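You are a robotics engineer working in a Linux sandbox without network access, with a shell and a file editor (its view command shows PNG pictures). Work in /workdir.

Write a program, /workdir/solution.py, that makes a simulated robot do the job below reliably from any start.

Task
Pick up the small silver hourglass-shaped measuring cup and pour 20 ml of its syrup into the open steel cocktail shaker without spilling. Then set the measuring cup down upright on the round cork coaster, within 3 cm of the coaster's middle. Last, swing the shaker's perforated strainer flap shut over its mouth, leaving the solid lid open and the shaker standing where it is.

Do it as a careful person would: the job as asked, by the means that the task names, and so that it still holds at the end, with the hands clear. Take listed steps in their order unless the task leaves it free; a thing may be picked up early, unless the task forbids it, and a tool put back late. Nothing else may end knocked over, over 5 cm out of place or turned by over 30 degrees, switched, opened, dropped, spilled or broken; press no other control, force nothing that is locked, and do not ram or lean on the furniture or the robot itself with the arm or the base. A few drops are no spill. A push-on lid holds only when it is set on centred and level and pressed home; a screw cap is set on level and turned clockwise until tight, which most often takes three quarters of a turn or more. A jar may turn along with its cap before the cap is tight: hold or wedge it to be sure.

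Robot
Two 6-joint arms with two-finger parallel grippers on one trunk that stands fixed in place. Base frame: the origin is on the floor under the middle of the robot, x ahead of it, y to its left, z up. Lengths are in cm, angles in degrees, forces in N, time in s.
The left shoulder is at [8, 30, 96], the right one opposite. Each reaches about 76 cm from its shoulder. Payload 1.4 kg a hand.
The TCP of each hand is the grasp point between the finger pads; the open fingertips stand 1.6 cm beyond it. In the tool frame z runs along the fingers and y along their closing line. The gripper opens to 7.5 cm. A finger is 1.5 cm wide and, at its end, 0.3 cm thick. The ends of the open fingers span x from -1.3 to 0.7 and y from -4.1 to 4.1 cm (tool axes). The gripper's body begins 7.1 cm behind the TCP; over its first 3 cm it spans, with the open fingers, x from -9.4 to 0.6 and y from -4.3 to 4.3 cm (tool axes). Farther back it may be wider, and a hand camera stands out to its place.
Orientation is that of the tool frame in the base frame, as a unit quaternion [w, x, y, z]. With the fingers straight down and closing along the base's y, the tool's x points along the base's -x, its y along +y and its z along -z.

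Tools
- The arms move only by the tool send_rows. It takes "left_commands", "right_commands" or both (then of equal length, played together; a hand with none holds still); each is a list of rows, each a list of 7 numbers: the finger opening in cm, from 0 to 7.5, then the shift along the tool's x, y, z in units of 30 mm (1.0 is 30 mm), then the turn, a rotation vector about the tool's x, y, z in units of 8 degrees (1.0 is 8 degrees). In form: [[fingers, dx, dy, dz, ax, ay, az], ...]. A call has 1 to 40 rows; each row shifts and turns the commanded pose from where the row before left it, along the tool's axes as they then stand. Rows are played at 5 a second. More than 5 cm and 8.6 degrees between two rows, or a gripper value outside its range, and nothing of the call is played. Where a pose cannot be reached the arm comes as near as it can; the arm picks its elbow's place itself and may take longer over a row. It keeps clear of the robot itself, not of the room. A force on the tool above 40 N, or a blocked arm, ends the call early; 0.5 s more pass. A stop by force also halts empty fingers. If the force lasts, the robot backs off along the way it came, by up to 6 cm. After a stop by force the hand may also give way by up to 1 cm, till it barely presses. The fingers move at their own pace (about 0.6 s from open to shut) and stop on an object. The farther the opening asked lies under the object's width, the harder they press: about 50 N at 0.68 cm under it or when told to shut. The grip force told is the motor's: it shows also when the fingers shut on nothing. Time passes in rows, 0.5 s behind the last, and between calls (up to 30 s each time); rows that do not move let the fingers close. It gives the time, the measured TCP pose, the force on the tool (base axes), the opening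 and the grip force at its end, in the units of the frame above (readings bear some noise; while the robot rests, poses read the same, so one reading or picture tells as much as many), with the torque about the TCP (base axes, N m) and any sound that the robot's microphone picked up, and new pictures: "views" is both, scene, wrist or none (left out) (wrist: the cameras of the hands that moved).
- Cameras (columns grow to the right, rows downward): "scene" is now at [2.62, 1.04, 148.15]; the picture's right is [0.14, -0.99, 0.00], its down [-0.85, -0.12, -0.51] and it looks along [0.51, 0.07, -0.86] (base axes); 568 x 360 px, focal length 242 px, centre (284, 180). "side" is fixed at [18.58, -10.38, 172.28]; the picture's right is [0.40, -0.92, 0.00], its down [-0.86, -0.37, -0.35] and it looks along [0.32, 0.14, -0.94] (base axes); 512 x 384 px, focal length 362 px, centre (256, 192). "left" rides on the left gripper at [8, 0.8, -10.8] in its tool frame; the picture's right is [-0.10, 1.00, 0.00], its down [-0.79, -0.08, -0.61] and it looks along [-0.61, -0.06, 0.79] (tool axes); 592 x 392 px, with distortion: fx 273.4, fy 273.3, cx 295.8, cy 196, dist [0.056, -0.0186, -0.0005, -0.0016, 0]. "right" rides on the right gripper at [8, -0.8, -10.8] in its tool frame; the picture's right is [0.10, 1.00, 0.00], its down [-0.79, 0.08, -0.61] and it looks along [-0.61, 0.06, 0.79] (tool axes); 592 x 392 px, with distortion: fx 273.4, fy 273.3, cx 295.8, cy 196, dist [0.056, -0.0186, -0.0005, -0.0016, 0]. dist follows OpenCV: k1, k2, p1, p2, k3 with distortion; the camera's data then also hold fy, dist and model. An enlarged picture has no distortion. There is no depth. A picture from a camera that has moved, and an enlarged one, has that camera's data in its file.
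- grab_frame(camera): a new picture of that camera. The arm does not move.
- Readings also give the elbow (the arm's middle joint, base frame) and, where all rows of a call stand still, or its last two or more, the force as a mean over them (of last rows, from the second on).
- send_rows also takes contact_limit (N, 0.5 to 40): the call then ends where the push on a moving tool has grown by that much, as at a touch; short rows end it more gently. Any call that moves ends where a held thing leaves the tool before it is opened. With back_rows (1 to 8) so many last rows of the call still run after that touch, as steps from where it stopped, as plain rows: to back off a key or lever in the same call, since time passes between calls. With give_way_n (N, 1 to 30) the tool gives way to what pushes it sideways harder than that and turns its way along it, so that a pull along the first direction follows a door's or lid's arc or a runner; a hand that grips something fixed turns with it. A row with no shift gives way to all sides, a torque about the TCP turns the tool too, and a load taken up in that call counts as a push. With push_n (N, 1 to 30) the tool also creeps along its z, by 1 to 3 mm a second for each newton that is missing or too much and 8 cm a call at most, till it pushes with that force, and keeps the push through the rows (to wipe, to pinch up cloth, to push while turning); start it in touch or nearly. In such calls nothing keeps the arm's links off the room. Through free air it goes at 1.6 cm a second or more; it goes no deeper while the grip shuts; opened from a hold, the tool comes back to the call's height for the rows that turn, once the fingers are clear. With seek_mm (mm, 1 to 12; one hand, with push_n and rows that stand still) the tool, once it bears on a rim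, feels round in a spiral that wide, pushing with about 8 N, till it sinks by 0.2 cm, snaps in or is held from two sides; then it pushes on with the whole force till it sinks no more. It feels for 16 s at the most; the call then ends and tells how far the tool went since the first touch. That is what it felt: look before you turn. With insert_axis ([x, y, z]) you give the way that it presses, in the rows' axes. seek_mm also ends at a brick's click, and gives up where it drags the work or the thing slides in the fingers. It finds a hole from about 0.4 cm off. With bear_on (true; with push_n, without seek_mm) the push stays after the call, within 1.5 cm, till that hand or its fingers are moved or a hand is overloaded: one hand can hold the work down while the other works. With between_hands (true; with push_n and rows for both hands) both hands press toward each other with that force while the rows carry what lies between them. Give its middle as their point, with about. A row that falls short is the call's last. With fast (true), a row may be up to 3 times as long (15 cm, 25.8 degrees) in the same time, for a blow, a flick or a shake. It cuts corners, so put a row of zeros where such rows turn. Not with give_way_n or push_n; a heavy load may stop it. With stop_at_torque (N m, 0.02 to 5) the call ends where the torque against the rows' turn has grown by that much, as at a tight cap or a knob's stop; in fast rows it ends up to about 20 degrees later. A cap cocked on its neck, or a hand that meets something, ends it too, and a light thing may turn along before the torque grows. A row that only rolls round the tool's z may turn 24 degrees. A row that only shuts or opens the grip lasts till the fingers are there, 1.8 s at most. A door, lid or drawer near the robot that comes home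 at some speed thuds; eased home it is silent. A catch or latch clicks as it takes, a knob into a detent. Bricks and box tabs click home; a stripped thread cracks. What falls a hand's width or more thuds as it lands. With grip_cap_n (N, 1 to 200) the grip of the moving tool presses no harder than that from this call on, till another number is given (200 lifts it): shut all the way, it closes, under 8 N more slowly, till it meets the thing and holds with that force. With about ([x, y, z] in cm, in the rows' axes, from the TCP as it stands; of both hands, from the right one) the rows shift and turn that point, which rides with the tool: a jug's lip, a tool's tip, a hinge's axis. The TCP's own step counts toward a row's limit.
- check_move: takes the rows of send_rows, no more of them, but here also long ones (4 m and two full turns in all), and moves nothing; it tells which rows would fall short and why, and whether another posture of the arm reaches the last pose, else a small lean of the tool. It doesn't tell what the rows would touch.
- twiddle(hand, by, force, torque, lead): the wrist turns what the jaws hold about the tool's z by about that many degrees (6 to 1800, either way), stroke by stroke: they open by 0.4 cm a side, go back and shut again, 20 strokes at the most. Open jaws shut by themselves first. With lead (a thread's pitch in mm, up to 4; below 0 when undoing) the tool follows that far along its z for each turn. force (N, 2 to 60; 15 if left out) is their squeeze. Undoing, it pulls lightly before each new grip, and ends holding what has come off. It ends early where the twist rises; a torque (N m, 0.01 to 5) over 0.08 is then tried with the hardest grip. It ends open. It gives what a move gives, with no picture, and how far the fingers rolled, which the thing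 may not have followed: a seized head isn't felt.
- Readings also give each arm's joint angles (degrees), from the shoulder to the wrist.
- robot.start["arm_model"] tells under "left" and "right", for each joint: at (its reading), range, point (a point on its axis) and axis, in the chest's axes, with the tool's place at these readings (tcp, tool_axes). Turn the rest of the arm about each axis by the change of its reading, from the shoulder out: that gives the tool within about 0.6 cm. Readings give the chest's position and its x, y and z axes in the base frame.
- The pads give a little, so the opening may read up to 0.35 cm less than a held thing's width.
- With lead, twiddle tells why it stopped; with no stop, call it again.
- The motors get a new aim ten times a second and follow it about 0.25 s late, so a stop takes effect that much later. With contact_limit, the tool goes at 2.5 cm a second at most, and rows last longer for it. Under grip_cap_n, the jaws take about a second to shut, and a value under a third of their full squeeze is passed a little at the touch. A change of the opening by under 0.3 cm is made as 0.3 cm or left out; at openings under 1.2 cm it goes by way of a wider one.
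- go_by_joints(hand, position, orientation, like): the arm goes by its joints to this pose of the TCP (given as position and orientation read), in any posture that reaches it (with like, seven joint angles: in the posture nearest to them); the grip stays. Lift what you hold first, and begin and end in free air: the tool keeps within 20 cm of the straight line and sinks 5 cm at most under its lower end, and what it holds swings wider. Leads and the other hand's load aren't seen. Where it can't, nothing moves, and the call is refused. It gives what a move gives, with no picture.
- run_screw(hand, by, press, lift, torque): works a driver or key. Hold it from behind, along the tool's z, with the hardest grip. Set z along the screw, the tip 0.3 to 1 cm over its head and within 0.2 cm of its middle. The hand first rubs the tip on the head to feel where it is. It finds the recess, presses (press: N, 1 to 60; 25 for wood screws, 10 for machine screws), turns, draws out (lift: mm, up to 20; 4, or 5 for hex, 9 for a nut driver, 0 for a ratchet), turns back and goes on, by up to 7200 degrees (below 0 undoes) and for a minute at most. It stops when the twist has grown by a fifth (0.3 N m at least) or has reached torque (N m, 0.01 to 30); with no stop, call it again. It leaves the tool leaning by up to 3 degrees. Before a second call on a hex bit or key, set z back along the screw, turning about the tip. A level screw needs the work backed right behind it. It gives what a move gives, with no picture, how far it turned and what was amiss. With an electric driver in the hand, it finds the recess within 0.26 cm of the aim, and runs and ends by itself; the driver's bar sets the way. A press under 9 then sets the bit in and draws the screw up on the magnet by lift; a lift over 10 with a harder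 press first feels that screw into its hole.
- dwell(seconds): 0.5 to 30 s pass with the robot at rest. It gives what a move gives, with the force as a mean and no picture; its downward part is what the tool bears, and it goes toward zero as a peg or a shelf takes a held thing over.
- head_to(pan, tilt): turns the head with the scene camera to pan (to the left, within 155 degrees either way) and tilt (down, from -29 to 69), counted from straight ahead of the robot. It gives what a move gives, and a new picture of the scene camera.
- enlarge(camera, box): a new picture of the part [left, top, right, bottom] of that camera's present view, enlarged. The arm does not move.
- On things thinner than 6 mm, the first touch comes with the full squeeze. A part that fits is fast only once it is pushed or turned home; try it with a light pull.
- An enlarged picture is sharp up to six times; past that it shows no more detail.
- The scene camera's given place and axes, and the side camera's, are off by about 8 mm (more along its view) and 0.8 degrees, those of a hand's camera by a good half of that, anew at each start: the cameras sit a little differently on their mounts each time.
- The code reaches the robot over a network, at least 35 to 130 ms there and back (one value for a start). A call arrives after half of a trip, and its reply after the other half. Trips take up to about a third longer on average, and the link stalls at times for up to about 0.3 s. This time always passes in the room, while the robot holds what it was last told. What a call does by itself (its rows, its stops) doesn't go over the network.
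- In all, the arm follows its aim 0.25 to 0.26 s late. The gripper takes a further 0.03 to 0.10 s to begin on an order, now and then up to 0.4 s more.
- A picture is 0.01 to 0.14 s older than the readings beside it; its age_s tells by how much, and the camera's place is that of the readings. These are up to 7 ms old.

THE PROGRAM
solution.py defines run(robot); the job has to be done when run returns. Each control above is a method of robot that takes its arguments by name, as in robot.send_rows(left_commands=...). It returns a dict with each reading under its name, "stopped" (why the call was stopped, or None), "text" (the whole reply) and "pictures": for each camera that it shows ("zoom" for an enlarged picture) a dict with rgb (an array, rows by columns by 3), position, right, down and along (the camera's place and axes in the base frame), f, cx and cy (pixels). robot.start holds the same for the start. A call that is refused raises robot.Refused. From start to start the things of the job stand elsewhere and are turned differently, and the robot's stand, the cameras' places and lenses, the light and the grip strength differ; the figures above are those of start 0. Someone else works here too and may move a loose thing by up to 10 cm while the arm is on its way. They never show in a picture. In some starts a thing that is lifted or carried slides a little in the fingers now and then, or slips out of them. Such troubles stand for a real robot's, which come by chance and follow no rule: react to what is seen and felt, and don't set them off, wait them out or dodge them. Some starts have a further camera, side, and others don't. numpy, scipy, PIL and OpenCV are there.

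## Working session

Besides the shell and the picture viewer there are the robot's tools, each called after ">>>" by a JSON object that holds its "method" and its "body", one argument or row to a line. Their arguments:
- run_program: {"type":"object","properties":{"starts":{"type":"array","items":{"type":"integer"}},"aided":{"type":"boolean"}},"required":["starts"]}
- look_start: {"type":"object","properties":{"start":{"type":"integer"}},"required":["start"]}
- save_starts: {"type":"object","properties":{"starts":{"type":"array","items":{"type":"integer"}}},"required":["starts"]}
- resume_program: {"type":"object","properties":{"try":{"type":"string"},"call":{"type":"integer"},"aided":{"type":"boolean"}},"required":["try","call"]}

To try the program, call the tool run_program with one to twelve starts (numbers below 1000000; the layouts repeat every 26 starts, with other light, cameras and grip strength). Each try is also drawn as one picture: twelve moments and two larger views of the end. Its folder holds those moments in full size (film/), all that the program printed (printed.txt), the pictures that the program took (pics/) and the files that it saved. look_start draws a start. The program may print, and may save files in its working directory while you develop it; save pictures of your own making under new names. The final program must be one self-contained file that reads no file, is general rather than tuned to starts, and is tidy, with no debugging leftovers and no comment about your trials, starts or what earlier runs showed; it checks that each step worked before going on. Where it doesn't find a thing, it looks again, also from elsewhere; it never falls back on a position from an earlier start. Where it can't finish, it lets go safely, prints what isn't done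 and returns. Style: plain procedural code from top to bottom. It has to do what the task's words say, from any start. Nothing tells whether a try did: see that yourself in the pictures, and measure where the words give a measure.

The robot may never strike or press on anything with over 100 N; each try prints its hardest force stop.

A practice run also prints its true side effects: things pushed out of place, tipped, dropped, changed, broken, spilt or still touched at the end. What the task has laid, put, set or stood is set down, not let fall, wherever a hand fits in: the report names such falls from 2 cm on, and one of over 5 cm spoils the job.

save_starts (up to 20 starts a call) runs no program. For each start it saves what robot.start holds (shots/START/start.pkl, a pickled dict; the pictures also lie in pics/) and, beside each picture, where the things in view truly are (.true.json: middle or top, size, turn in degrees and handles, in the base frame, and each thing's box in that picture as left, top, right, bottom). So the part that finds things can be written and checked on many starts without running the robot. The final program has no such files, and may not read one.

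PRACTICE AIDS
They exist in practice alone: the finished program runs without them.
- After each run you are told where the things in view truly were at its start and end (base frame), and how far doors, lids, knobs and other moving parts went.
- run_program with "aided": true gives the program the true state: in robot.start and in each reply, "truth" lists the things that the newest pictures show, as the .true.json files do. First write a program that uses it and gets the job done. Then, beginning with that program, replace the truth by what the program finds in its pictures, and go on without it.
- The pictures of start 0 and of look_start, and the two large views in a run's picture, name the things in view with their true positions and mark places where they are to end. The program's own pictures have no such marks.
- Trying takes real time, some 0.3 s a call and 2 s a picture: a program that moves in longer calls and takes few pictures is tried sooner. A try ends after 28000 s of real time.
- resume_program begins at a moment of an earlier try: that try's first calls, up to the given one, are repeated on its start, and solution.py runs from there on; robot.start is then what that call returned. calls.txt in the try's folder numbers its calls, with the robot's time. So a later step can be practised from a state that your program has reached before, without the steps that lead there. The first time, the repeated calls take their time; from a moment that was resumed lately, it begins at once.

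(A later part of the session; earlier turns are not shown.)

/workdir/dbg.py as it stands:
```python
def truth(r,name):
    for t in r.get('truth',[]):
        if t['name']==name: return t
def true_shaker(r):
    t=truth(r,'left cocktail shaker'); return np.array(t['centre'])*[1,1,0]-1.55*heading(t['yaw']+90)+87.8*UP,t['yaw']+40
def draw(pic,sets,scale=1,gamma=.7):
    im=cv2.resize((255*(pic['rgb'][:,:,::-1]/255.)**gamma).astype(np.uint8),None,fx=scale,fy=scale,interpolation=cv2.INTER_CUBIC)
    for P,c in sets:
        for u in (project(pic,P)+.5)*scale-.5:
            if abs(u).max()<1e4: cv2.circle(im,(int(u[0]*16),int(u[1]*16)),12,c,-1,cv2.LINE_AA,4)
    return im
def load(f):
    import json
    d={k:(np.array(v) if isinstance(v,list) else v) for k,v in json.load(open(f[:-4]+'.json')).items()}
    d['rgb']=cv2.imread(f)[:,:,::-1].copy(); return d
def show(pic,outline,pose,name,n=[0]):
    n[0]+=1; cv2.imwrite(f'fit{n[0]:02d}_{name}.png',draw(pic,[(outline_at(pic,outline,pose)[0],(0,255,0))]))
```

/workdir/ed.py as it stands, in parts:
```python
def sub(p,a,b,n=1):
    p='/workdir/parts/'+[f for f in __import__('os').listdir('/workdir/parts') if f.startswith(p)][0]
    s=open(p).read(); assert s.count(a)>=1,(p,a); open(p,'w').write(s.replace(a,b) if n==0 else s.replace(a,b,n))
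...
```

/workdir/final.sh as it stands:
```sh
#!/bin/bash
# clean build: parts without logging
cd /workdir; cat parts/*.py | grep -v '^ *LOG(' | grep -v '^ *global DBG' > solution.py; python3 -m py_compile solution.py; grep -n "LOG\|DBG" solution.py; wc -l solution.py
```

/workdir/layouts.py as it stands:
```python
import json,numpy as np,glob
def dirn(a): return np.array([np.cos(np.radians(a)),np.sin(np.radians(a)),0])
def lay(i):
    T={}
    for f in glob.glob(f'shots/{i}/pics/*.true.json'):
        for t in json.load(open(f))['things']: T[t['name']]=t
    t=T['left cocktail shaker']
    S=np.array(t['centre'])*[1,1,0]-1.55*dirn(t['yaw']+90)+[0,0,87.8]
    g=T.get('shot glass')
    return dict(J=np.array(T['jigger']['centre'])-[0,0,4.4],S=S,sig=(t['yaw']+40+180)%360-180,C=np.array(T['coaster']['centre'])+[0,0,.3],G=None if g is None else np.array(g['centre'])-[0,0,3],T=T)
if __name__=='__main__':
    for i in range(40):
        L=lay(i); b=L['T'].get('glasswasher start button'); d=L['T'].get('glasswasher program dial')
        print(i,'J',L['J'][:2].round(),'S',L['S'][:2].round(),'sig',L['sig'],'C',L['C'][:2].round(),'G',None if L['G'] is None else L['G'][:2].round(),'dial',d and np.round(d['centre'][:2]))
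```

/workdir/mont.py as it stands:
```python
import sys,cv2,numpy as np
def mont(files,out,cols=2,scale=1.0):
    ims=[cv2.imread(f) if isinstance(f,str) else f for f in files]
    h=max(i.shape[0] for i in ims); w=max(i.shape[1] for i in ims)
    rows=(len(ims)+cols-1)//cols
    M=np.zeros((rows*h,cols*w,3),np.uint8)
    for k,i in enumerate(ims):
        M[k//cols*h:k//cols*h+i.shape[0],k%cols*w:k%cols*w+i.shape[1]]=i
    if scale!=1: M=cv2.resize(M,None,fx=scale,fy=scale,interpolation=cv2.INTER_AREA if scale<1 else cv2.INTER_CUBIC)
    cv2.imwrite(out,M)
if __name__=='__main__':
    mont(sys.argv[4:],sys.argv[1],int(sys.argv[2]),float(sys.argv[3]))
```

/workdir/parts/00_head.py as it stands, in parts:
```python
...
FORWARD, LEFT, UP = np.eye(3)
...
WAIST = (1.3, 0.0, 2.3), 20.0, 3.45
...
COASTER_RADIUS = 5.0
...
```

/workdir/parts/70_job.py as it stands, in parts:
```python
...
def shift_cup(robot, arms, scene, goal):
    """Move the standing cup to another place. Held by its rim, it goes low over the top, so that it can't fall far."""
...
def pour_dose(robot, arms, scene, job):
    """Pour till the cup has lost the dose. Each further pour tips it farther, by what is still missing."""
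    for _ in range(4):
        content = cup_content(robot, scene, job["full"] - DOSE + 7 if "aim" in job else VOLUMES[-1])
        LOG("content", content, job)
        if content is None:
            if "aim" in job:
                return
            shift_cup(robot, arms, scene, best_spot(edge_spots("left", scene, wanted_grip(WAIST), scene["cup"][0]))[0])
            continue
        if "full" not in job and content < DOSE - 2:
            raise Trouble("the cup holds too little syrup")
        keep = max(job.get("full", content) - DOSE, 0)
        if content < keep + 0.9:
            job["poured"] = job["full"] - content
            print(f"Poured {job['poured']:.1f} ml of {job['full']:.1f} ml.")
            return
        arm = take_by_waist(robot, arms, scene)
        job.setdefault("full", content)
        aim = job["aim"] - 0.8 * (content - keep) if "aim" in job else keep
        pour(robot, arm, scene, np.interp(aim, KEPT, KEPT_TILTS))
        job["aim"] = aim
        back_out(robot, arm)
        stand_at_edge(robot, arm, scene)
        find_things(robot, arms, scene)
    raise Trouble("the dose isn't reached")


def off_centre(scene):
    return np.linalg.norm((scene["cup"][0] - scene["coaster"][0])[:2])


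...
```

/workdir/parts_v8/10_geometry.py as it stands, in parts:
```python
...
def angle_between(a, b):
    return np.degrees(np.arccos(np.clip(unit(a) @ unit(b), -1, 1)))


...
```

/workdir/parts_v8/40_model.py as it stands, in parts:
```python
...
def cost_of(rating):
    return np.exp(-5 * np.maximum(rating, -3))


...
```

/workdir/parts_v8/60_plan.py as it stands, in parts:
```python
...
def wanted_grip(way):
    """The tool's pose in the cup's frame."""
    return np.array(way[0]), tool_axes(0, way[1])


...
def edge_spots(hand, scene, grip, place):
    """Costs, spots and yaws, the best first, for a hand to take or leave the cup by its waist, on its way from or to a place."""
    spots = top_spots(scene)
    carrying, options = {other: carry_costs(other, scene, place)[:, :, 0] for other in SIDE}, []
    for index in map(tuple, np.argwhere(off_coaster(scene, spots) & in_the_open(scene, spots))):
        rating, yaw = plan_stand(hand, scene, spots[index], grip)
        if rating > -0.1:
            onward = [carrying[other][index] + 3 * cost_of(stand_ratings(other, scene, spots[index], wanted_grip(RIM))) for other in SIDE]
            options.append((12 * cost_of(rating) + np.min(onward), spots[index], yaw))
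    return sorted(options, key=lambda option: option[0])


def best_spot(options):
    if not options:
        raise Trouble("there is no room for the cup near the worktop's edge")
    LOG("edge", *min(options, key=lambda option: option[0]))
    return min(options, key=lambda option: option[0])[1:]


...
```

```bash
cd /workdir && cat parts/50_survey.py parts/30_arm.py
```

```text
# ---------------------------------------------------------------- looking


def standing(scene):
    return [name for name in THINGS if name in scene]


def ball(centre, radius):
    return centre + radius * unit(grid([-1.0, 0, 1], [-1.0, 0, 1], [-1.0, 1]))


def round_about(name, place, more=0.0):
    middle, radius = THINGS[name][1:3]
    return ball(place + middle * UP, radius + more)


def enlarged(robot, camera, view, points):
    """An enlarged picture of the part of a camera's view that holds the points."""
    size, u = size_of(view), project(view, points)
    low, high = np.clip(u.min(0), 0, size), np.clip(u.max(0), 0, size)
    half = size / 2 * np.clip(((high - low) / size).max(), 1 / 6, 1)
    middle = np.clip((low + high) / 2, half, size - half)
    box = [int(round(v)) for v in (*(middle - half), *(middle + half))]
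    return dict(robot.enlarge(camera=camera, box=box)["pictures"]["zoom"])


def turn_head(robot, direction):
    tilt = np.clip(angle_between(direction, UP) - 90, -25, 68)
    return dict(robot.head_to(pan=float(azimuth_of(direction)), tilt=float(tilt))["pictures"]["scene"])


def head_picture(robot, scene, points):
    """An enlarged picture of the head's camera, with its offset from the hands' readings allowed for."""
    pic = enlarged(robot, "scene", scene["view"], points - scene["offset"])
    return moved_camera(pic, (scene["offset"], np.eye(3)))


def hand_picture(robot, arm, points):
    """An enlarged picture of a hand's camera, with its seat allowed for."""
    seated = compose(arm["pose"], arm["seat"])
    pic = enlarged(robot, arm["hand"], moved_camera(arm["view"], seated), points)
    return moved_camera(pic, compose(seated, inverse(arm["read"])))


def masked(pic, pose, parts):
    """A picture with the pixels marked that these parts of a hand and its load cover."""
    mask = np.zeros(pic["rgb"].shape[:2], np.uint8)
    for points in parts:
        pixels = np.clip(project(pic, placed(pose, points)), -9e3, 9e3)
        cv2.fillConvexPoly(mask, cv2.convexHull(np.int32(pixels)), 1)
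    return dict(pic, mask=cv2.dilate(mask, np.ones((7, 7), np.uint8)))


def in_the_way(arm):
    """The parts of a hand and its load that show in its camera; the gripper's body comes first."""
    load = [] if arm["cup"] is None else [cup_points(arm["cup"], heights) for heights in (CUP_Z[:2], CUP_Z[2:])]
    return [body_points()[:42], *np.split(finger_points(arm["width"]), 2), *load]


def cork_pixels(pic):
    rgb = cv2.GaussianBlur(pic["rgb"].astype(np.float32), (0, 0), 1.2) + 20
    yellow = (np.minimum(rgb[..., 0], rgb[..., 1]) - rgb[..., 2]) / rgb.sum(2)
    return np.uint8(yellow - np.median(yellow) > 0.052)


def fit_cork(pic, place):
    """The coaster's middle near a place, from its colour in a close view, and how well the colour matches its shape."""
    steps, pixels, fits = span(12, 0.15), cork_pixels(pic), []
    plane = grid(steps, steps, [0.0]).reshape(len(steps), len(steps), 3)
    disc = np.float32(np.linalg.norm(plane, axis=2) < COASTER_RADIUS)
    for rise in span(0.9, 0.1):
        points = place + plane + rise * UP
        shown = in_view(pic, points)
        cork = shown & (sample(pixels, project(pic, points)) > 0)
        both, expected = (cv2.filter2D(np.float32(a), -1, disc, borderType=cv2.BORDER_CONSTANT) for a in (cork, shown))
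        match = both / (expected + cork.sum() - both + 60) - 0.01 * rise ** 2
        fits.append((points.reshape(-1, 3)[match.argmax()], match.max()))
    return best_fit(fits)


def cork_patches(pic):
    """Where a coaster would lie, for each patch of cork colour; the largest first."""
    _, _, stats, middles = cv2.connectedComponentsWithStats(cork_pixels(pic))
    rays = [ray_of(pic, middles[k]) for k in np.argsort(-stats[1:, 4])[:3] + 1 if stats[k, 4] > 60]
    return [pic["position"] + ray * (TOP_HEIGHT + COASTER_HEIGHT - pic["position"][2]) / ray[2] for ray in rays if ray[2] < -0.3]


def fit_top(pic, coaster):
    """The pose of the worktop on which the coaster lies, and the quality of the fit."""
    level, guesses = coaster - COASTER_HEIGHT * UP, []
    places = grid(span(TOP_HALF[0] - 2, 1.5), span(TOP_HALF[1] - 2, 1.5), [0.0])
    for yaw in azimuth_of(coaster) + span(100, 4):
        R = turn(yaw * UP)
        P, T = outline_at(pic, top_outline, (level, R))
        scores = edge_scores(pic, P[::2], T[::2], places @ R.T, 3.5)
        guesses.append((scores.max(), (level + R @ places[scores.argmax()], R)))
    guesses.sort(key=lambda guess: -guess[0])
    return best_fit(locate(pic, top_outline, pose, 3, 2, [0.01, 0.01, 3]) for _, pose in guesses[:4])


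def find_top(robot):
    """Look round for the coaster and the worktop under it, and begin the scene with that."""
    pan, tilt = robot.start["head pan, tilt"]
    for by_pan, by_tilt in (0, 0), (30, 0), (-30, 0), (0, -20), (60, -10), (-60, -10):
        view = turn_head(robot, tool_axes(pan + by_pan, tilt + by_tilt)[:, 2])
        for place in cork_patches(view):
            top, quality = fit_top(view, place)
            if quality > 0.5:
                view = turn_head(robot, top[0] * [0.8, 0.8, 1] - view["position"])
                top, _ = locate(enlarged(robot, "scene", view, over_top(top)), top_outline, top, 2, 3, [0.01, 0.01, 3])
                offset = (TOP_HEIGHT - top[0][2]) * UP
                return {"view": view, "offset": offset, "top": shifted(top, offset), "opening": FLAP_OPEN, "mishaps": []}
    raise Trouble("the worktop with the coaster is nowhere to be seen")


def over_top(top):
    return placed(top, grid([-TOP_HALF[0], TOP_HALF[0]], [-TOP_HALF[1], TOP_HALF[1]], [0, 24]))


def likely_places(pic, scene, name):
    """Where on the worktop a thing may stand, the likeliest first. A known one has not gone far."""
    outline, top = tin_outline if name == "shaker" else outline_of(scene, name), scene["top"]
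    shifts = grid(span(4.6, 0.45), span(4.6, 0.45), [0.0]) @ top[1].T
    tiles = placed(top, grid(np.arange(-22.5, 23, 9), np.arange(-18, 19, 9), [THINGS[name][0]]))
    scores = np.hstack([edge_scores(pic, *outline_at(pic, outline, (tile, np.eye(3))), shifts, 1.5) for tile in tiles])
    places = (tiles[:, None] + shifts).reshape(-1, 3)
    if name in scene:
        scores[np.linalg.norm(places - scene[name][0], axis=1) > 15] = -np.inf
    return places[best_few(scores, places, 3, 2 if name in scene else 4)]


def fit_thing(pic, scene, name, place):
    """The pose of an upright thing near a place on the worktop, and the quality of the fit."""
    outline = outline_of(scene, name)
    if name == "shaker":
        shifts, guesses = grid(span(1.8, 0.2), span(1.8, 0.2), [0.0]), []
        for R in (turn(azimuth * UP) for azimuth in range(0, 360, 12)):
            scores = edge_scores(pic, *outline_at(pic, outline, (place, R)), shifts, 2.0)
            guesses.append((scores.max(), (place + shifts[scores.argmax()], R)))
        guesses.sort(key=lambda guess: -guess[0])
        pose, quality = best_fit(refine(pic, outline, pose, [0.01, 0.01, 8]) for _, pose in guesses[:3])
    else:
        pose, quality = locate(pic, outline, (place, np.eye(3)), 1.5, 2.5, [0.01] * 3)
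    height = place[2]
    if name == "cup" and "coaster" in scene and np.linalg.norm(place - scene["coaster"][0]) < COASTER_RADIUS:
        height += COASTER_HEIGHT
    ray = outline_at(pic, outline, pose)[0].mean(0) - pic["position"]
    return shifted(pose, ray * (height - pose[0][2]) / ray[2]), quality


def survey(take, scene, names):
    """Search the worktop for things, in pictures got by take(points). Those that don't show keep their last place.

    Gives for each thing that shows how far it is from there. A new place takes a clearer fit than the old one.
    """
    def moved(name, pose):
        return np.linalg.norm(pose[0] - scene[name][0]) if name in scene else 0.0

    wide, found = take(over_top(scene["top"])), {}
    for name in names:
        best = None, THINGS[name][3]
        for place in likely_places(wide, scene, name):
            pose, quality = fit_thing(take(round_about(name, place)), scene, name, place)
            LOG("survey", name, pose[0], quality)
            if LOOK_ALIKE.get(name) not in scene or np.linalg.norm(pose[0] - scene[LOOK_ALIKE[name]][0]) > 4:
                best = best_fit([best, (pose, quality - 0.07 * (moved(name, pose) > MOVED))])
            if best[1] > THINGS[name][3] + 0.08:
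                break
        if best[0] is not None:
            found[name], scene[name] = moved(name, best[0]), best[0]
    return found


def look_over(robot, scene, names, arm=None):
    """Survey the worktop with the head's camera, blind to the edges of a hand that is over it."""
    def take(points):
        pic = head_picture(robot, scene, points)
        return pic if arm is None else dict(pic, gradient=gradient(masked(pic, arm["pose"], in_the_way(arm))))

    return survey(take, scene, names)


def calibrate(robot, arm, scene):
    """Find the errors of a parked arm's joint readings, from how the scene lies in its camera."""
    hand, tool = arm["hand"], arm["pose"]
    pic = masked(hand_picture(robot, arm, over_top(scene["top"])), tool, in_the_way(arm))
    P, T = joined([outline_at(pic, outline_of(scene, name), scene[name]) for name in ("top", *standing(scene))])
    picks = np.unique(project(pic, P) // 6 @ [1, 1e5], return_index=True)[1]
    picks = picks[(P[picks] - pic["position"]) @ pic["along"] > 5]
    P, T = P[picks], T[picks]
    twists = grid(*[span(13, 1.5)] * 3)
    R = Rotation.from_rotvec(twists, degrees=True).as_matrix()
    p = tool[0] - R @ tool[0]
    scores = agreement(pic, P, T, p[:, None] + P @ R.transpose(0, 2, 1), 3.5)
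    pose, quality = best_fit(refine(pic, lambda eye: (P, T), (p[k], R[k]), [3] * 3, (12, 9, 6, 4, 3, 2, 2))
                             for k in best_few(scores, twists, 3.5, 8))
    LOG("calibrate2", hand, turn_between(pose[1], np.eye(3)), placed(inverse(pose), tool[0]) - tool[0], quality, pic, lambda eye: (P, T), pose)
    if quality > 0.3:
        aim, side = reading_for(arm, arm["aim"]), SIDE[hand]
        twist = turn_between(pose[1], np.eye(3)) * [side, 1, side]
        arm["joint_errors"] += twist @ ERROR_PATTERN * [side, 1, 1, 1, side, side]
        arm["aim"], arm["pose"] = true_pose(arm, aim), true_pose(arm, arm["read"])
    scene[hand + " wrist error"] = arm["joint_errors"][3]


def shift_scene(scene, by):
    scene.update({key: shifted(scene[key], by) for key in ("top", *standing(scene))}, offset=scene["offset"] + by)


def sight(robot, arm, scene, name, reach):
    """Fit a thing in the hand's camera and bring the scene into line with it. False if it doesn't show there.

    The cup's sides count for little in the search: from close by, the reflections along them look like more sides.
    """
    last, outline, fits = scene[name], outline_of(scene, name), []
    pic = masked(hand_picture(robot, arm, round_about(name, last[0], reach - 1.5)), arm["pose"], in_the_way(arm))
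    LOG("prior", last, reach, scene["opening"], arm["pose"], arm["read"])
    sought = partial(cup_outline, side_step=0.7) if name == "cup" else outline
    slack = [4, 4, 3 if name == "shaker" else 0.01]
    for within in (1.5, reach) if reach > 2 else (reach,):
        leans = grid(*[span(within, 4)] * 2) @ [pic["right"], pic["along"]]
        pose, quality = locate(pic, sought, last, within, within, slack, leans, 6 + len(leans))
        quality = (quality + refine(pic, outline, pose, [0.01] * 3, (2,))[1]) / 2
        fits.append((pose, quality - 0.1 * np.linalg.norm(pose[0] - last[0]) / reach))
    pose, quality = best_fit(fits)
    by = pose[0] - last[0]
    LOG("sight", name, by, quality, pic, outline, pose)
    if quality < CLOSE_QUALITY[name] or np.linalg.norm(by) > 1.3 * reach:
        return False
    shift_scene(scene, by)
    scene[name] = pose
    return True


def should_show(arm, scene, name):
    view = masked(moved_camera(arm["view"], compose(arm["pose"], arm["seat"])), arm["pose"], in_the_way(arm))
    return in_view(view, outline_at(view, outline_of(scene, name), scene[name])[0]).mean() > 0.3


def fit_held_cup(pic, tool, way, last):
    """The cup's pose in the fingers, and the quality of the fit. It may have slid and swung, and now and then leans sideways."""
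    def outline(eye):
        P, T = cup_outline(eye)
        free = (np.abs(P[:, 1]) < way[2] / 2) | (P[:, 2] < CUP_Z[1])
        return P[free], T[free]

    def rating(fit):
        pose, quality = fit
        moved = np.linalg.norm(placed(pose, pivot) - placed(last, pivot)) + angle_between(pose[1][:, 2], last[1][:, 2]) / 10
        return quality * len(outline_at(pic, outline, pose)[0]) ** 0.5 * (1 - 0.15 * np.tanh(moved))

    def guess(swing, lean, shifts):
        pose = turned_about(turned_about(wanted, pivot, swing * across), (8.5 if way == RIM else 6.0) * UP, lean * away)
        scores = edge_scores(pic, *outline_at(pic, outline, pose), shifts, 1.5)
        return shifted(pose, shifts[scores.argmax()]), scores.max()

    wanted, last = compose(tool, inverse(wanted_grip(way))), compose(tool, last)
    pivot, swings = (8.5 * UP, span(16, 2)) if way == RIM else (2 * UP, np.arange(-6, 27, 1.5))
    across = tool[1][:, 1]
    upward = unit(np.cross(placed(wanted, CUP_Z[1] * UP) - pic["position"], across))
    away, fits = np.cross(across, upward), [refine(pic, outline, last, [1.5] * 3, (3, 2, 2, 2))]
    near = grid(np.arange(-1.4, 0.45, 0.06), np.arange(-0.4, 0.7, 0.2), span(0.15, 0.075))
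    far = grid(np.arange(-4.0, 0.45, 0.09), np.arange(-0.7, 1.5, 0.7), span(0.2, 0.1))
    for shifts, leans in (near, [0]), (far, span(10, 2)):
        if shifts is near or max(fits, key=rating)[1] < 0.56:
            guesses = [best_fit(guess(swing, lean, shifts @ [upward, away, across]) for lean in leans)[0] for swing in swings]
            fits += [refine(pic, outline, pose, [1.5] * 3, (3, 2, 2, 2)) for pose in guesses]
    return max(fits, key=rating)


def check_grip(robot, arm):
    """Make sure that the cup is between the fingers, and find how it sits there."""
    if arm["width"] < LOST_WIDTH:
        raise Trouble("the cup has slipped out")
    middle = placed(arm["pose"], placed(arm["cup"], 3.8 * UP))
    pic = masked(hand_picture(robot, arm, ball(middle, 6.5)), arm["pose"], in_the_way(arm)[:1])
    LOG("prior", compose(arm["pose"], arm["cup"]), arm["pose"], arm["width"])
    fit, quality = fit_held_cup(pic, arm["pose"], arm["way"], arm["cup"])
    LOG("grip", compose(inverse(arm["pose"]), fit), quality, pic, cup_outline, fit)
    stirred, arm["held_width"] = abs(arm["width"] - arm["held_width"]) > 0.08, arm["width"]
    if quality > CLOSE_QUALITY["cup"]:
        arm["cup"] = compose(inverse(arm["pose"]), fit)
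    elif stirred:
        raise Trouble("the cup has shifted in the fingers and doesn't show")


# ---------------------------------------------------------------- moving


def read_pose(reply, hand):
    w, x, y, z = reply[hand + "_orientation"]
    return np.array(reply[hand + "_position"], float), Rotation.from_quat([x, y, z, w]).as_matrix()


def new_arm(robot, hand):
    """What is known of an arm. Its camera's true seat is taken from where the fingers show."""
    pose = read_pose(robot.start, hand)
    view = moved_camera(robot.start["pictures"][hand], inverse(pose))
    seat, quality = locate(dict(view), finger_outline(hand), ORIGIN, 1.6, 3.0, [0.3] * 3)
    return {"hand": hand, "aim": pose, "read": pose, "pose": pose, "lead": ORIGIN, "joint_errors": np.zeros(6),
            "opening": 7.5, "width": 7.5, "cup": None, "way_back": [], "adrift": False,
            "view": view, "seat": inverse(seat) if quality > 0.45 else ORIGIN}


def joint_motions(hand, pose):
    """How the tool shifts and turns at a pose, for one degree of each joint."""
    wrist, knuckle, *_, elbow = posture(hand, pose[0][None], pose[1][None])[1][0]
    out, z = unit((wrist - shoulder_of(hand)) * [1, 1, 0]), pose[1][:, 2]
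    left = np.cross(UP, out)
    axes = np.array([UP, left, left, left, unit(np.cross(left, z)), z])
    points = np.array([shoulder_of(hand), shoulder_of(hand) + 2 * out, elbow, knuckle, wrist, wrist])
    return np.vstack([np.radians(np.cross(axes, pose[0] - points)).T, axes.T])


def true_pose(arm, reading):
    error = joint_motions(arm["hand"], reading) @ arm["joint_errors"]
    return reading[0] + error[:3], turn(error[3:]) @ reading[1]


def reading_for(arm, pose):
    """What the arm reads when its tool is truly at a pose."""
    reading = pose
    for _ in range(3):
        error = joint_motions(arm["hand"], reading) @ arm["joint_errors"]
        reading = pose[0] - error[:3], turn(-error[3:]) @ pose[1]
    return reading


def rows_along(start, poses, opening):
    rows = []
    for pose in poses:
        shift, twist = (pose[0] - start[0]) @ start[1], turn_between(start[1], pose[1])
        rows.append([float(v) for v in (opening, *(shift / 3), *(twist / 8))])
        start = pose
    return rows


def play(robot, arm, poses, **options):
    """Go through poses, one a row, and check that the arm got there."""
    hand = arm["hand"]
    for first in range(0, len(poses), 40):
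        aim = poses[first:first + 40][-1]
        readings = [reading_for(arm, pose) for pose in poses[first:first + 40]]
        rows = rows_along(reading_for(arm, arm["aim"]), readings, arm["opening"])
        reply = robot.send_rows(**{hand + "_commands": rows}, **options)
        arm.update(aim=aim, read=read_pose(reply, hand), width=reply[hand + "_gripper_width"], joints=reply[hand + "_joint angles"])
        arm["pose"] = true_pose(arm, arm["read"])
        LOG("rows", hand, len(rows), reply, arm)
        stop, miss = reply["stopped"] or "", np.linalg.norm(arm["pose"][0] - aim[0])
        if stop or "out of reach" in reply["text"]:
            arm.update(aim=arm["pose"], lead=ORIGIN, adrift=True)
        stuck_by_friction = "blocked;" in stop and miss < 2.5 and np.linalg.norm(reply[hand + "_contact_force"]) < 8
        if stop and not stuck_by_friction or miss > 4.5 or np.linalg.norm(turn_between(arm["pose"][1], aim[1])) > 9:
            raise Trouble(f"the {hand} arm didn't get through: {stop or 'it fell short'}")


def regain_aim(robot, arm):
    """After a stop or a pose out of reach, the arm's aim is known only roughly. In free air, set it anew."""
    hand, (position, axes) = arm["hand"], reading_for(arm, arm["aim"])
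    x, y, z, w = Rotation.from_matrix(axes).as_quat().tolist()
    arm["adrift"] = False
    robot.go_by_joints(hand=hand, position=position.tolist(), orientation=[w, x, y, z], like=arm["joints"])
    play(robot, arm, [arm["aim"]])


def move(robot, arm, waypoints, step=2.0, angle=6.0, rest=1):
    """Go on straight lines through waypoints, with a gentle start and stop. The aim leads as last trimmed."""
    poses = [arm["aim"]]
    for p, R in waypoints:
        poses += between(poses[-1], (p + arm["lead"][0], arm["lead"][1] @ R), step / 4, angle / 4)
    marks, last = [0], len(poses) - 1
    while marks[-1] < last:
        marks.append(marks[-1] + min(4, len(marks), (last - marks[-1] + 2) // 2, last - marks[-1]))
    play(robot, arm, [poses[k] for k in marks[1:]] + poses[-1:] * rest)


def trim(robot, arm, goal, within=0.25, angle=1.0):
    """Let the aim lead by as much as the soft joints leave the hand short of its goal."""
    for _ in range(4):
        miss, twist = goal[0] - arm["pose"][0], goal[1] @ turn_between(arm["pose"][1], goal[1])
        if np.linalg.norm(miss) < within and np.linalg.norm(twist) < angle:
            return
        lead = arm["lead"][0] + 0.8 * miss, turn_between(np.eye(3), arm["lead"][1]) + 0.8 * twist
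        arm["lead"] = np.clip(lead[0], -1.8, 1.8), turn(np.clip(lead[1], -3, 3))
        move(robot, arm, [goal])


def go_to(robot, arm, goal, step=1.2, **exactness):
    move(robot, arm, [goal], step)
    trim(robot, arm, goal, **exactness)


def press_down(robot, arm, height, behind=0.55):
    """Sink in small steps till the hand stays so far behind its aim; that should be with the TCP near this height."""
    heights = [arm["pose"][0][2]]
    while heights[-1] > height - 2.0:
        play(robot, arm, [shifted(arm["aim"], -0.3 * UP)] * 2)
        heights.append(arm["pose"][0][2])
        lag = heights[-1] - arm["aim"][0][2]
        if len(heights) > 3 and heights[-4] - heights[-1] < 0.3 and lag > (behind if heights[-1] < height + 0.7 else 1.5):
            LOG("pressed", np.array(heights) - height)
            return play(robot, arm, [shifted(arm["aim"], 0.7 * lag * UP)] * 2)
    raise Trouble("the hand found nothing to bear on")


def set_fingers(robot, arm, opening, rows=4, **options):
    if opening != arm["opening"]:
        arm["opening"] = opening
        play(robot, arm, [arm["aim"]] * rows, **options)
```

```bash
cd /workdir && cp -r parts parts_v9 && cat t80.py && cat dev.py | head -60 && for d in runs/04[0-5]_*; do echo -n "$d: "; grep -h "^edge\| edge " $d/log.txt | cut -c1-80 | tr '\n' '|'; echo; done | cut -c1-200
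```

```text
import os; os.environ['OMP_NUM_THREADS']='1'
import dev,sys
from dev import *
from multiprocessing import Pool
def one(i):
    sc=truth_scene(i); grip=wanted_grip(dev.WAIST); out=[]; cup=inverse(grip)
    P={h:plan_pour(h,sc,grip) for h in SIDE}
    hand=max(SIDE,key=lambda hand:min(P[hand][0],.45)+.01*SIDE[hand]); out.append('%s pour %.2f/%.2f'%(hand[0],P['left'][0],P['right'][0]))
    r,yaw=plan_stand(hand,sc,sc['cup'][0],grip)
    if r<.2:
        o=edge_spots(hand,sc,grip,sc['cup'][0]); pl=min((plan_carry(hd,sc,sc['cup'][0],o[0][1]) for hd in SIDE),key=lambda x:x[0])
        sc['cup']=o[0][1],np.eye(3); r,yaw=plan_stand(hand,sc,sc['cup'][0],grip)
        out.append('c%.1f/%d/%d'%(pl[0],len(pl[1]),max(s[1] for s in pl[1])))
    else: out.append('-        ')
    arm=dict(hand=hand,pose=parked(hand),width=7.5,cup=None)
    out.append('w%.2f %4d %s r%.2f'%(r,yaw,sc['cup'][0][:2].round(),plan_route(arm,sc,beside(sc['cup'],grip,yaw,*STAND_OFF[-1]))[0]))
    arm.update(pose=beside(sc.pop('cup'),grip,yaw,0,2.2),width=3.45,cup=cup); goal=tipped(arm,sc,P[hand][1],0)
    out.append('r%.2f'%plan_route(arm,sc,goal)[0]); arm['pose']=goal
    o=edge_spots(hand,sc,grip,sc['coaster'][0]); r,yaw=plan_stand(hand,sc,o[0][1],grip)
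    out.append('| w%.2f %4d %s r%.2f'%(r,yaw,o[0][1][:2].round(),plan_route(arm,sc,beside((o[0][1],np.eye(3)),grip,yaw,0,7))[0]))
    sc['cup']=(o[0][1],np.eye(3)); arm.update(pose=beside(sc['cup'],grip,yaw,*STAND_OFF[-1]),cup=None,width=7.5); out.append('r%.2f'%plan_route(arm,sc,parked(hand))[0])
    pl=min((plan_carry(hd,sc,sc['cup'][0],sc['coaster'][0]) for hd in SIDE),key=lambda x:x[0])
    out.append('c%.1f/%d/%d'%(pl[0],len(pl[1]),max(s[1] for s in pl[1])))
    sc['cup']=sc['coaster']
    if len(sys.argv)>1: out.append('push '+' '.join('%.1f'%plan_push(h,sc)[0] for h in SIDE))
    return '%2d '%i+' '.join(out)
with Pool(2) as P: print('\n'.join(P.map(one,range(26))))
import glob,json,time,pickle,sys
exec(''.join(open(f).read() for f in sorted(glob.glob('parts/*.py'))))
exec(open('dbg.py').read())
def LOG(*a): pass
from layouts import lay
from mont import mont
def truth_scene(i):
    L=lay(i); d=L['T']['glasswasher program dial']; yaw=azimuth_of(d['axis'])
    F=turn(yaw*UP); c=np.array(d['centre'])*[1,1,0]+F@(turn(-45*UP)@np.array([54.6-28.3,5.6+8.4,0]))+72*UP
    sc=dict(top=(c+F@[0,-.4,0],F),shaker=(L['S'],turn(L['sig']*UP)),cup=(L['J'],np.eye(3)),coaster=(L['C'],np.eye(3)),opening=102.,offset=np.zeros(3),mishaps=[],view=dict(position=np.array([2.6,1,148.])))
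    if L['G'] is not None: sc['glass']=(L['G'],np.eye(3))
    return sc
np.set_printoptions(precision=2,suppress=True,linewidth=170)
runs/040_start205907: 6 edge 2.03 [ 48.4  -11.05  72.  ] 50|168 edge 1.75 [ 48.62 -10.06  72.78] 40|
runs/040_start232126: 7 edge 1.83 [43.25  3.05 72.  ] -30|159 edge 2.98 [ 47.37 -31.89  72.21] 50|
runs/040_start251003: 86 edge 2.09 [45.21 19.9  71.82] -50|
runs/040_start381910: 6 edge 1.35 [43.18 17.86 72.  ] -50|144 edge 2.69 [40.2  15.41 72.34] -60|257 edge 2.70 [40.2  15.34 72.42] -60|
runs/040_start498668: 6 edge 1.58 [46.05 20.96 72.  ] -50|160 edge 1.47 [44.83 20.65 72.62] -50|
runs/040_start681105: 7 edge 2.06 [43.96 19.65 72.  ] -50|170 edge 2.05 [44.37 20.51 72.02] -50|
runs/040_start719387: 95 edge 2.11 [43.73 -5.33 72.01] 30|
runs/040_start84560: 99 edge 2.06 [45.99 15.01 71.86] -50|
runs/040_start89679: 7 edge 2.51 [42.83 -2.9  72.  ] 30|156 edge 2.01 [44.16 -5.69 72.32] 30|
runs/040_start926502: 6 edge 3.97 [54.72 31.73 72.  ] -40|180 edge 10.91 [ 47.71 -16.39  71.91] 10|
runs/040_start953713: 6 edge 2.25 [40.33 16.26 72.  ] -60|157 edge 4.12 [40.52 15.7  72.31] -60|
runs/040_start978013: 6 edge 1.45 [43.79 16.47 72.  ] -50|75 edge 1.23 [43.79 16.47 72.  ] -50|213 edge 2.73 [47.61 23.08 71.66] -50|
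runs/041_start0: 7 edge 1.29 [45.08 19.6  72.  ] -50|30 edge 1.71 [45.08 19.6  72.  ] -50|45 edge 1.71 [45.08 19.6  72.  ] -50|190 edge 1.73 [ 46.55 -16.32  72.28] 10|
runs/041_start10: 6 edge 1.49 [43.   17.48 72.  ] -50|26 edge 1.20 [43.   17.48 72.  ] -50|40 edge 1.18 [43.   17.48 72.  ] -50|176 edge 1.98 [40.32 15.38 72.05] -60|
runs/041_start15: 124 edge 2.34 [42.3  -4.43 72.44] 30|
runs/041_start16: 6 edge 1.37 [45.37 16.86 72.  ] -50|25 edge 1.33 [45.37 16.86 72.  ] -50|39 edge 1.36 [45.37 16.86 72.  ] -50|188 edge 1.71 [46.32 22.14 72.01] -50|
runs/041_start17: 6 edge 1.02 [45.1  20.22 72.  ] -50|26 edge 0.91 [47.57 22.69 72.  ] -50|42 edge 0.91 [47.57 22.69 72.  ] -50|168 edge 1.93 [43.74 -5.24 72.49] 30|
runs/041_start21: 114 edge 4.66 [34.03  1.66 72.01] -80|
runs/041_start3: 6 edge 2.01 [40.5  16.76 72.  ] -60|28 edge 2.18 [40.5  16.76 72.  ] -60|44 edge 2.18 [40.5  16.76 72.  ] -60|186 edge 3.32 [40.64 16.49 71.78] -60|
runs/041_start6: 6 edge 2.60 [48.3  27.25 72.  ] -70|119 edge 2.38 [57.46 27.88 72.51] -70|
runs/042_start1: 
runs/042_start11: 
runs/042_start12: 
runs/042_start18: 
runs/042_start2: 
runs/042_start20: 
runs/042_start21: 
runs/042_start23: 
runs/042_start24: 
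runs/042_start25: 
runs/042_start8: 
runs/042_start84560: 
runs/043_start13: 
runs/043_start14: 
runs/043_start19: 
runs/043_start21: 
runs/043_start22: 
runs/043_start4: 
runs/043_start5: 
runs/043_start7: 
runs/043_start8: 
runs/043_start9: 
runs/044_start1: 97 edge 2.01 [43.18 16.33 72.68] -50|129 edge 2.29 [ 45.5  -15.85  72.68] 50|
runs/044_start12: 7 edge 1.87 [43.09 18.24 72.  ] -60|148 edge 3.55 [42.59 17.88 71.77] -60|
runs/044_start2: 6 edge 2.11 [43.06 11.51 72.  ] -60|148 edge 1.18 [45.82 14.63 72.14] -50|
runs/044_start20: 96 edge 1.80 [44.74 19.49 72.27] -50|
runs/044_start23: 6 edge 1.47 [45.43 21.63 72.  ] -50|155 edge 2.12 [45.37 20.2  72.47] -50|
runs/044_start24: 6 edge 1.92 [42.09  3.97 72.  ] -30|151 edge 1.83 [ 47.05 -31.86  71.98] 50|
runs/044_start25: 144 edge 1.78 [39.95 15.   71.91] -60|
runs/044_start8: 91 edge 2.14 [48.06 16.98 72.11] -50|
runs/045_start26: 7 edge 1.70 [45.45 20.29 72.  ] -50|138 edge 2.53 [39.99 14.97 71.74] -60|150 edge 2.85 [44.96 19.9  71.74] -40|267 edge 2.61 [44.63 20.86 71.62] -50|
runs/045_start29: 6 edge 2.03 [41.79 17.38 72.  ] -60|118 edge 3.62 [41.18 15.95 72.6 ] -60|228 edge 2.17 [43.49 -6.21 72.24] 30|
runs/045_start32: 64 edge 4.15 [49.61 27.14 72.27] -70|75 edge 4.35 [56.61 27.14 72.27] -70|197 edge 4.56 [60.64 27.99 72.37] -70|
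runs/045_start35: 6 edge 1.87 [45.57 21.88 72.  ] -50|125 edge 2.40 [45.07 20.52 72.42] -50|238 edge 2.12 [44.63 20.59 72.64] -50|344 edge 2.11 [44.56 20.69 72.69] -50|
runs/045_start36: 6 edge 0.97 [43.1  19.18 72.  ] -50|108 edge 2.89 [40.81 14.08 72.84] -60|218 edge 2.16 [42.99 16.44 72.58] -50|322 edge 1.63 [40.57 13.9  72.58] -60|
runs/045_start40: 7 edge 1.61 [45.56 18.97 72.  ] -50|117 edge 1.26 [39.7  14.98 72.17] -70|127 edge 1.39 [44.64 14.96 72.17] -50|160 edge 0.86 [45.56 18.97 72.  ] -50|293 edge 2.05 [44.61 20.65 72.41
runs/045_start45: 64 edge 3.73 [43.62 -6.51 71.87] 30|
runs/045_start46: 61 edge 2.10 [44.54 20.39 71.7 ] -50|176 edge 1.69 [44.4  20.55 72.08] -50|
```

```bash
cd /workdir && grep -n "def syrup_level" -A32 parts/20_vision.py; cat ed.py
```

```text
293:def syrup_level(pic, cup, highest):
294-    """The height at which the cup's far inner wall first turns dark, and the strength of that edge. Reflections lie below.
295-
296-    The bright rim above it shows by how much the cup's fit is off.
297-    """
298-    eye = placed(inverse(cup), pic["position"])
299-    z = np.arange(CUP_HEIGHT + 0.4, 3.6, -0.02)
300-    around = np.array([heading(azimuth_of(-eye) + a) for a in span(50, 2)])
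301-    wall = (np.polyval(np.polyfit(CUP_Z[2:], CUP_R[2:], 1), z) - 0.06)[:, None, None] * around + z[:, None, None] * UP
302-    shade = sample(np.log(pic["rgb"].mean(2) + 10), project(pic, placed(cup, wall)))
303-    darkening, z = np.median(shade[:-8] - shade[8:], 1), z[4:-4]
304-    first = z[np.argmax((darkening > 0.17) & (z < highest - 0.08))]
305-    level, strength = peak_of(darkening, z, (z < highest - 0.08) & (z > first - 0.28))
306-    rim = peak_of(darkening, z, z > CUP_HEIGHT - 0.3)[0]
307-    return level - 0.65 * (rim - CUP_HEIGHT + 0.1), strength
308-
309-
310-def strainer_angle(pic, shaker):
311-    """The angle at which the strainer's disc and tab lie best on edges, and how well they do."""
312-    eye, angles, scores = placed(inverse(shaker), pic["position"]), np.arange(-2, 107, 1.0), []
313-    shifts = grid(span(0.1, 0.1), span(0.1, 0.1), [0.0])
314-    for angle in angles:
315-        score = 0
316-        for part in flap_parts(0, angle):
317-            P, T = unhidden([part], eye, lambda Q: inside_shaker(Q, angle), 16)
318-            if len(P):
319-                share = len(P) / max(len(P), 0.6 * len(part[0]))
320-                score = score + share * edge_scores(pic, placed(shaker, P), T @ shaker[1].T, shifts, 1.2) / 2
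321-        scores.append(np.max(score))
322-    return max(angles[np.argmax(scores)], 0), max(scores)
323-
324-
def sub(p,a,b,n=1):
    p='/workdir/parts/'+[f for f in __import__('os').listdir('/workdir/parts') if f.startswith(p)][0]
    s=open(p).read(); assert s.count(a)>=1,(p,a); open(p,'w').write(s.replace(a,b) if n==0 else s.replace(a,b,n))
def cut(p,a,b,new):
    p='/workdir/parts/'+[f for f in __import__('os').listdir('/workdir/parts') if f.startswith(p)][0]
    s=open(p).read(); i=s.index(a); j=s.index(b,i) if b else len(s); open(p,'w').write(s[:i]+new+s[j:])
```

```bash
cd /workdir && export OMP_NUM_THREADS=1 && python3 t80.py > v/t80_before.txt; python3 - <<'E'
from ed import *
sub('60','''    """Costs, spots and yaws, the best first, for a hand to take or leave the cup by its waist, on its way from or to a place."""
''','''    """Costs, spots and yaws, the best first, for a hand to take or leave the cup by its waist, on its way from or to a place.

    Far spots cost more, since the head doesn't see deep into the cup there.
    """
''')
sub('60','''            options.append((12 * cost_of(rating) + np.min(onward), spots[index], yaw))
''','''            slant = angle_between(scene["view"]["position"] - spots[index], UP)
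            options.append((12 * cost_of(rating) + np.min(onward) + 0.8 * max(slant - 36, 0), spots[index], yaw))
''')
sub('70','''    """Pour till the cup has lost the dose. Each further pour tips it farther, by what is still missing."""
''','''    """Pour till the cup has lost the dose. Each further pour tips it farther, by what is still missing.

    Where the syrup doesn't show, the cup is moved for another look: into the open or, after a pour, onto the coaster.
    """
''')
sub('70','''            if "aim" in job:
                return
            shift_cup(robot, arms, scene, best_spot(edge_spots("left", scene, wanted_grip(WAIST), scene["cup"][0]))[0])
            continue
''','''            if "aim" not in job:
                shift_cup(robot, arms, scene, best_spot(edge_spots("left", scene, wanted_grip(WAIST), scene["cup"][0]))[0])
            elif off_centre(scene) > COASTER_RADIUS:
                shift_cup(robot, arms, scene, scene["coaster"][0])
            else:
                return
            continue
''')
E
python3 t80.py > v/t80_after.txt; diff v/t80_before.txt v/t80_after.txt; cat v/t80_after.txt; cat layouts.py
```

```text
 0 l pour 0.86/-0.50 c1.1/7/2 w0.61  -50 [45. 20.] r0.85 r0.39 | w0.61  -50 [45. 20.] r0.61 r0.90 c1.9/11/2
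 1 l pour 0.38/0.11 -         w0.52  -70 [35. 13.] r0.67 r0.58 | w0.56  -50 [45. 20.] r0.91 r0.90 c1.4/8/2
 2 l pour 0.80/0.71 c1.0/7/2 w0.61  -50 [46. 14.] r0.85 r0.45 | w0.61  -50 [46. 14.] r0.59 r0.87 c0.6/4/2
 3 l pour 0.80/0.80 c0.8/5/2 w0.44  -60 [41. 16.] r0.85 r0.47 | w0.44  -60 [41. 16.] r0.78 r0.87 c1.8/11/2
 4 l pour 0.80/0.47 c0.8/5/2 w0.46  -60 [43. 18.] r0.85 r0.47 | w0.46  -60 [43. 18.] r0.74 r0.86 c1.5/9/2
 5 l pour 0.80/0.72 c0.5/4/2 w0.34   30 [44. -6.] r0.32 r0.47 | w0.34   30 [44. -6.] r0.67 r0.32 c0.6/4/2
 6 l pour 0.77/0.80 -         w0.24  -70 [46. 26.] r0.85 r0.47 | w0.35  -70 [47. 27.] r0.71 r0.84 c1.6/10/2
 7 l pour 0.80/0.84 c0.9/6/2 w0.44  -60 [40. 15.] r0.69 r0.47 | w0.44  -60 [40. 15.] r0.68 r0.72 c2.4/12/2
 8 l pour 0.55/-0.00 -         w0.31  -70 [35.  5.] r0.35 r0.45 | w0.61  -50 [46. 14.] r0.65 r0.87 c1.5/9/2
 9 l pour 0.80/0.28 c1.2/7/2 w0.61  -50 [45. 20.] r0.85 r0.45 | w0.61  -50 [45. 20.] r0.60 r0.90 c1.8/11/2
10 l pour 0.80/0.18 c0.3/2/2 w0.46  -60 [43. 18.] r0.85 r0.47 | w0.44  -60 [40. 15.] r0.71 r0.72 c1.0/6/2
11 l pour 0.71/0.02 c0.6/4/2 w0.61  -50 [46. 14.] r0.85 r0.28 | w0.61  -50 [46. 14.] r0.46 r0.87 c1.5/10/2
12 l pour 0.71/0.80 c0.6/4/2 w0.47  -60 [43. 18.] r0.85 r0.56 | w0.47  -60 [43. 18.] r0.90 r0.86 c1.8/10/2
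13 l pour 0.50/0.54 c0.4/3/2 w0.60  -50 [44. 19.] r0.72 r0.19 | w0.60  -50 [44. 19.] r0.35 r0.75 c1.1/6/2
14 l pour 0.70/0.76 c1.0/6/2 w0.61  -50 [45. 20.] r0.85 r0.55 | w0.61  -50 [45. 20.] r0.91 r0.90 c1.1/7/2
15 l pour 0.80/0.36 -         w0.37  -50 [44. 10.] r0.55 r0.47 | w0.61  -50 [45. 13.] r0.72 r0.72 c1.5/10/2
16 l pour 0.46/-13.29 c0.8/5/2 w0.60  -50 [44. 19.] r0.72 r0.27 | w0.62  -50 [46. 21.] r0.33 r0.90 c1.1/8/2
17 l pour 0.78/0.93 c0.4/3/2 w0.62  -50 [46. 21.] r0.85 r0.47 | w0.60  -50 [44. 19.] r0.67 r0.75 c1.6/9/2
18 l pour 0.80/0.80 c0.8/5/2 w0.28  -70 [38. 13.] r0.85 r0.47 | w0.17   10 [ 47. -17.] r0.13 r0.30 c0.6/3/2
19 l pour 0.82/0.73 -         w0.23  -70 [38. 12.] r0.85 r0.35 | w0.44  -60 [41. 16.] r0.53 r0.87 c1.8/11/2
20 l pour 0.68/-10.83 -         w0.32  -50 [42. 15.] r0.38 r0.45 | w0.61  -50 [45. 20.] r0.60 r0.90 c1.2/7/2
21 l pour 0.80/0.80 -         w0.24  -80 [32.  2.] r0.60 r0.43 | w0.19   10 [ 44. -13.] r0.59 r0.36 c0.7/5/2
22 l pour 0.80/0.80 c0.5/3/2 w0.44  -60 [40. 15.] r0.69 r0.47 | w0.47  -60 [43. 18.] r0.63 r0.86 c2.1/12/2
23 l pour 0.62/-11.42 c0.9/5/2 w0.61  -50 [45. 20.] r0.85 r0.30 | w0.61  -50 [45. 20.] r0.48 r0.90 c1.6/9/2
24 r pour 0.26/0.78 c0.4/3/2 w0.42  -30 [43.  3.] r0.64 r0.47 | w0.52   40 [ 47. -31.] r0.80 r0.88 c0.8/6/2
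25 l pour 0.80/0.67 -         w0.61  -50 [49. 24.] r0.85 r0.47 | w0.61  -50 [45. 20.] r0.74 r0.90 c1.7/10/2
import json,numpy as np,glob
def dirn(a): return np.array([np.cos(np.radians(a)),np.sin(np.radians(a)),0])
def lay(i):
    T={}
    for f in glob.glob(f'shots/{i}/pics/*.true.json'):
        for t in json.load(open(f))['things']: T[t['name']]=t
    t=T['left cocktail shaker']
    S=np.array(t['centre'])*[1,1,0]-1.55*dirn(t['yaw']+90)+[0,0,87.8]
    g=T.get('shot glass')
    return dict(J=np.array(T['jigger']['centre'])-[0,0,4.4],S=S,sig=(t['yaw']+40+180)%360-180,C=np.array(T['coaster']['centre'])+[0,0,.3],G=None if g is None else np.array(g['centre'])-[0,0,3],T=T)
if __name__=='__main__':
    for i in range(40):
        L=lay(i); b=L['T'].get('glasswasher start button'); d=L['T'].get('glasswasher program dial')
        print(i,'J',L['J'][:2].round(),'S',L['S'][:2].round(),'sig',L['sig'],'C',L['C'][:2].round(),'G',None if L['G'] is None else L['G'][:2].round(),'dial',d and np.round(d['centre'][:2]))
```

```bash
cd /workdir && ./final.sh && python3 unused.py; python3 -m pyflakes solution.py; cp solution.py solution_046.py; grep -n "truth\|open(\|pickle\|import " solution.py; awk 'length>140' solution.py | wc -l
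```

```text
1720 solution.py
coaster_outline unused locals {'eye'}
top_outline unused locals {'eye'}
finger_outline unused locals {'eye'}
calibrate unused locals {'eye'}
shut_strainer unused locals {'job'}
check_cup unused locals {'arms'}
undefined []
5:from functools import partial
7:import cv2
8:import numpy as np
9:from scipy.ndimage import grey_erosion, map_coordinates, minimum_filter
10:from scipy.spatial.transform import Rotation
1080:def in_the_open(scene, spots):
1128:    for index in map(tuple, np.argwhere(off_coaster(scene, spots) & in_the_open(scene, spots))):
1584:        return 3 * cost_of(rating) + 0.25 * np.linalg.norm(place - here) + 2 * (not in_the_open(scene, place))
0
python3.13: No module named pyflakes
```

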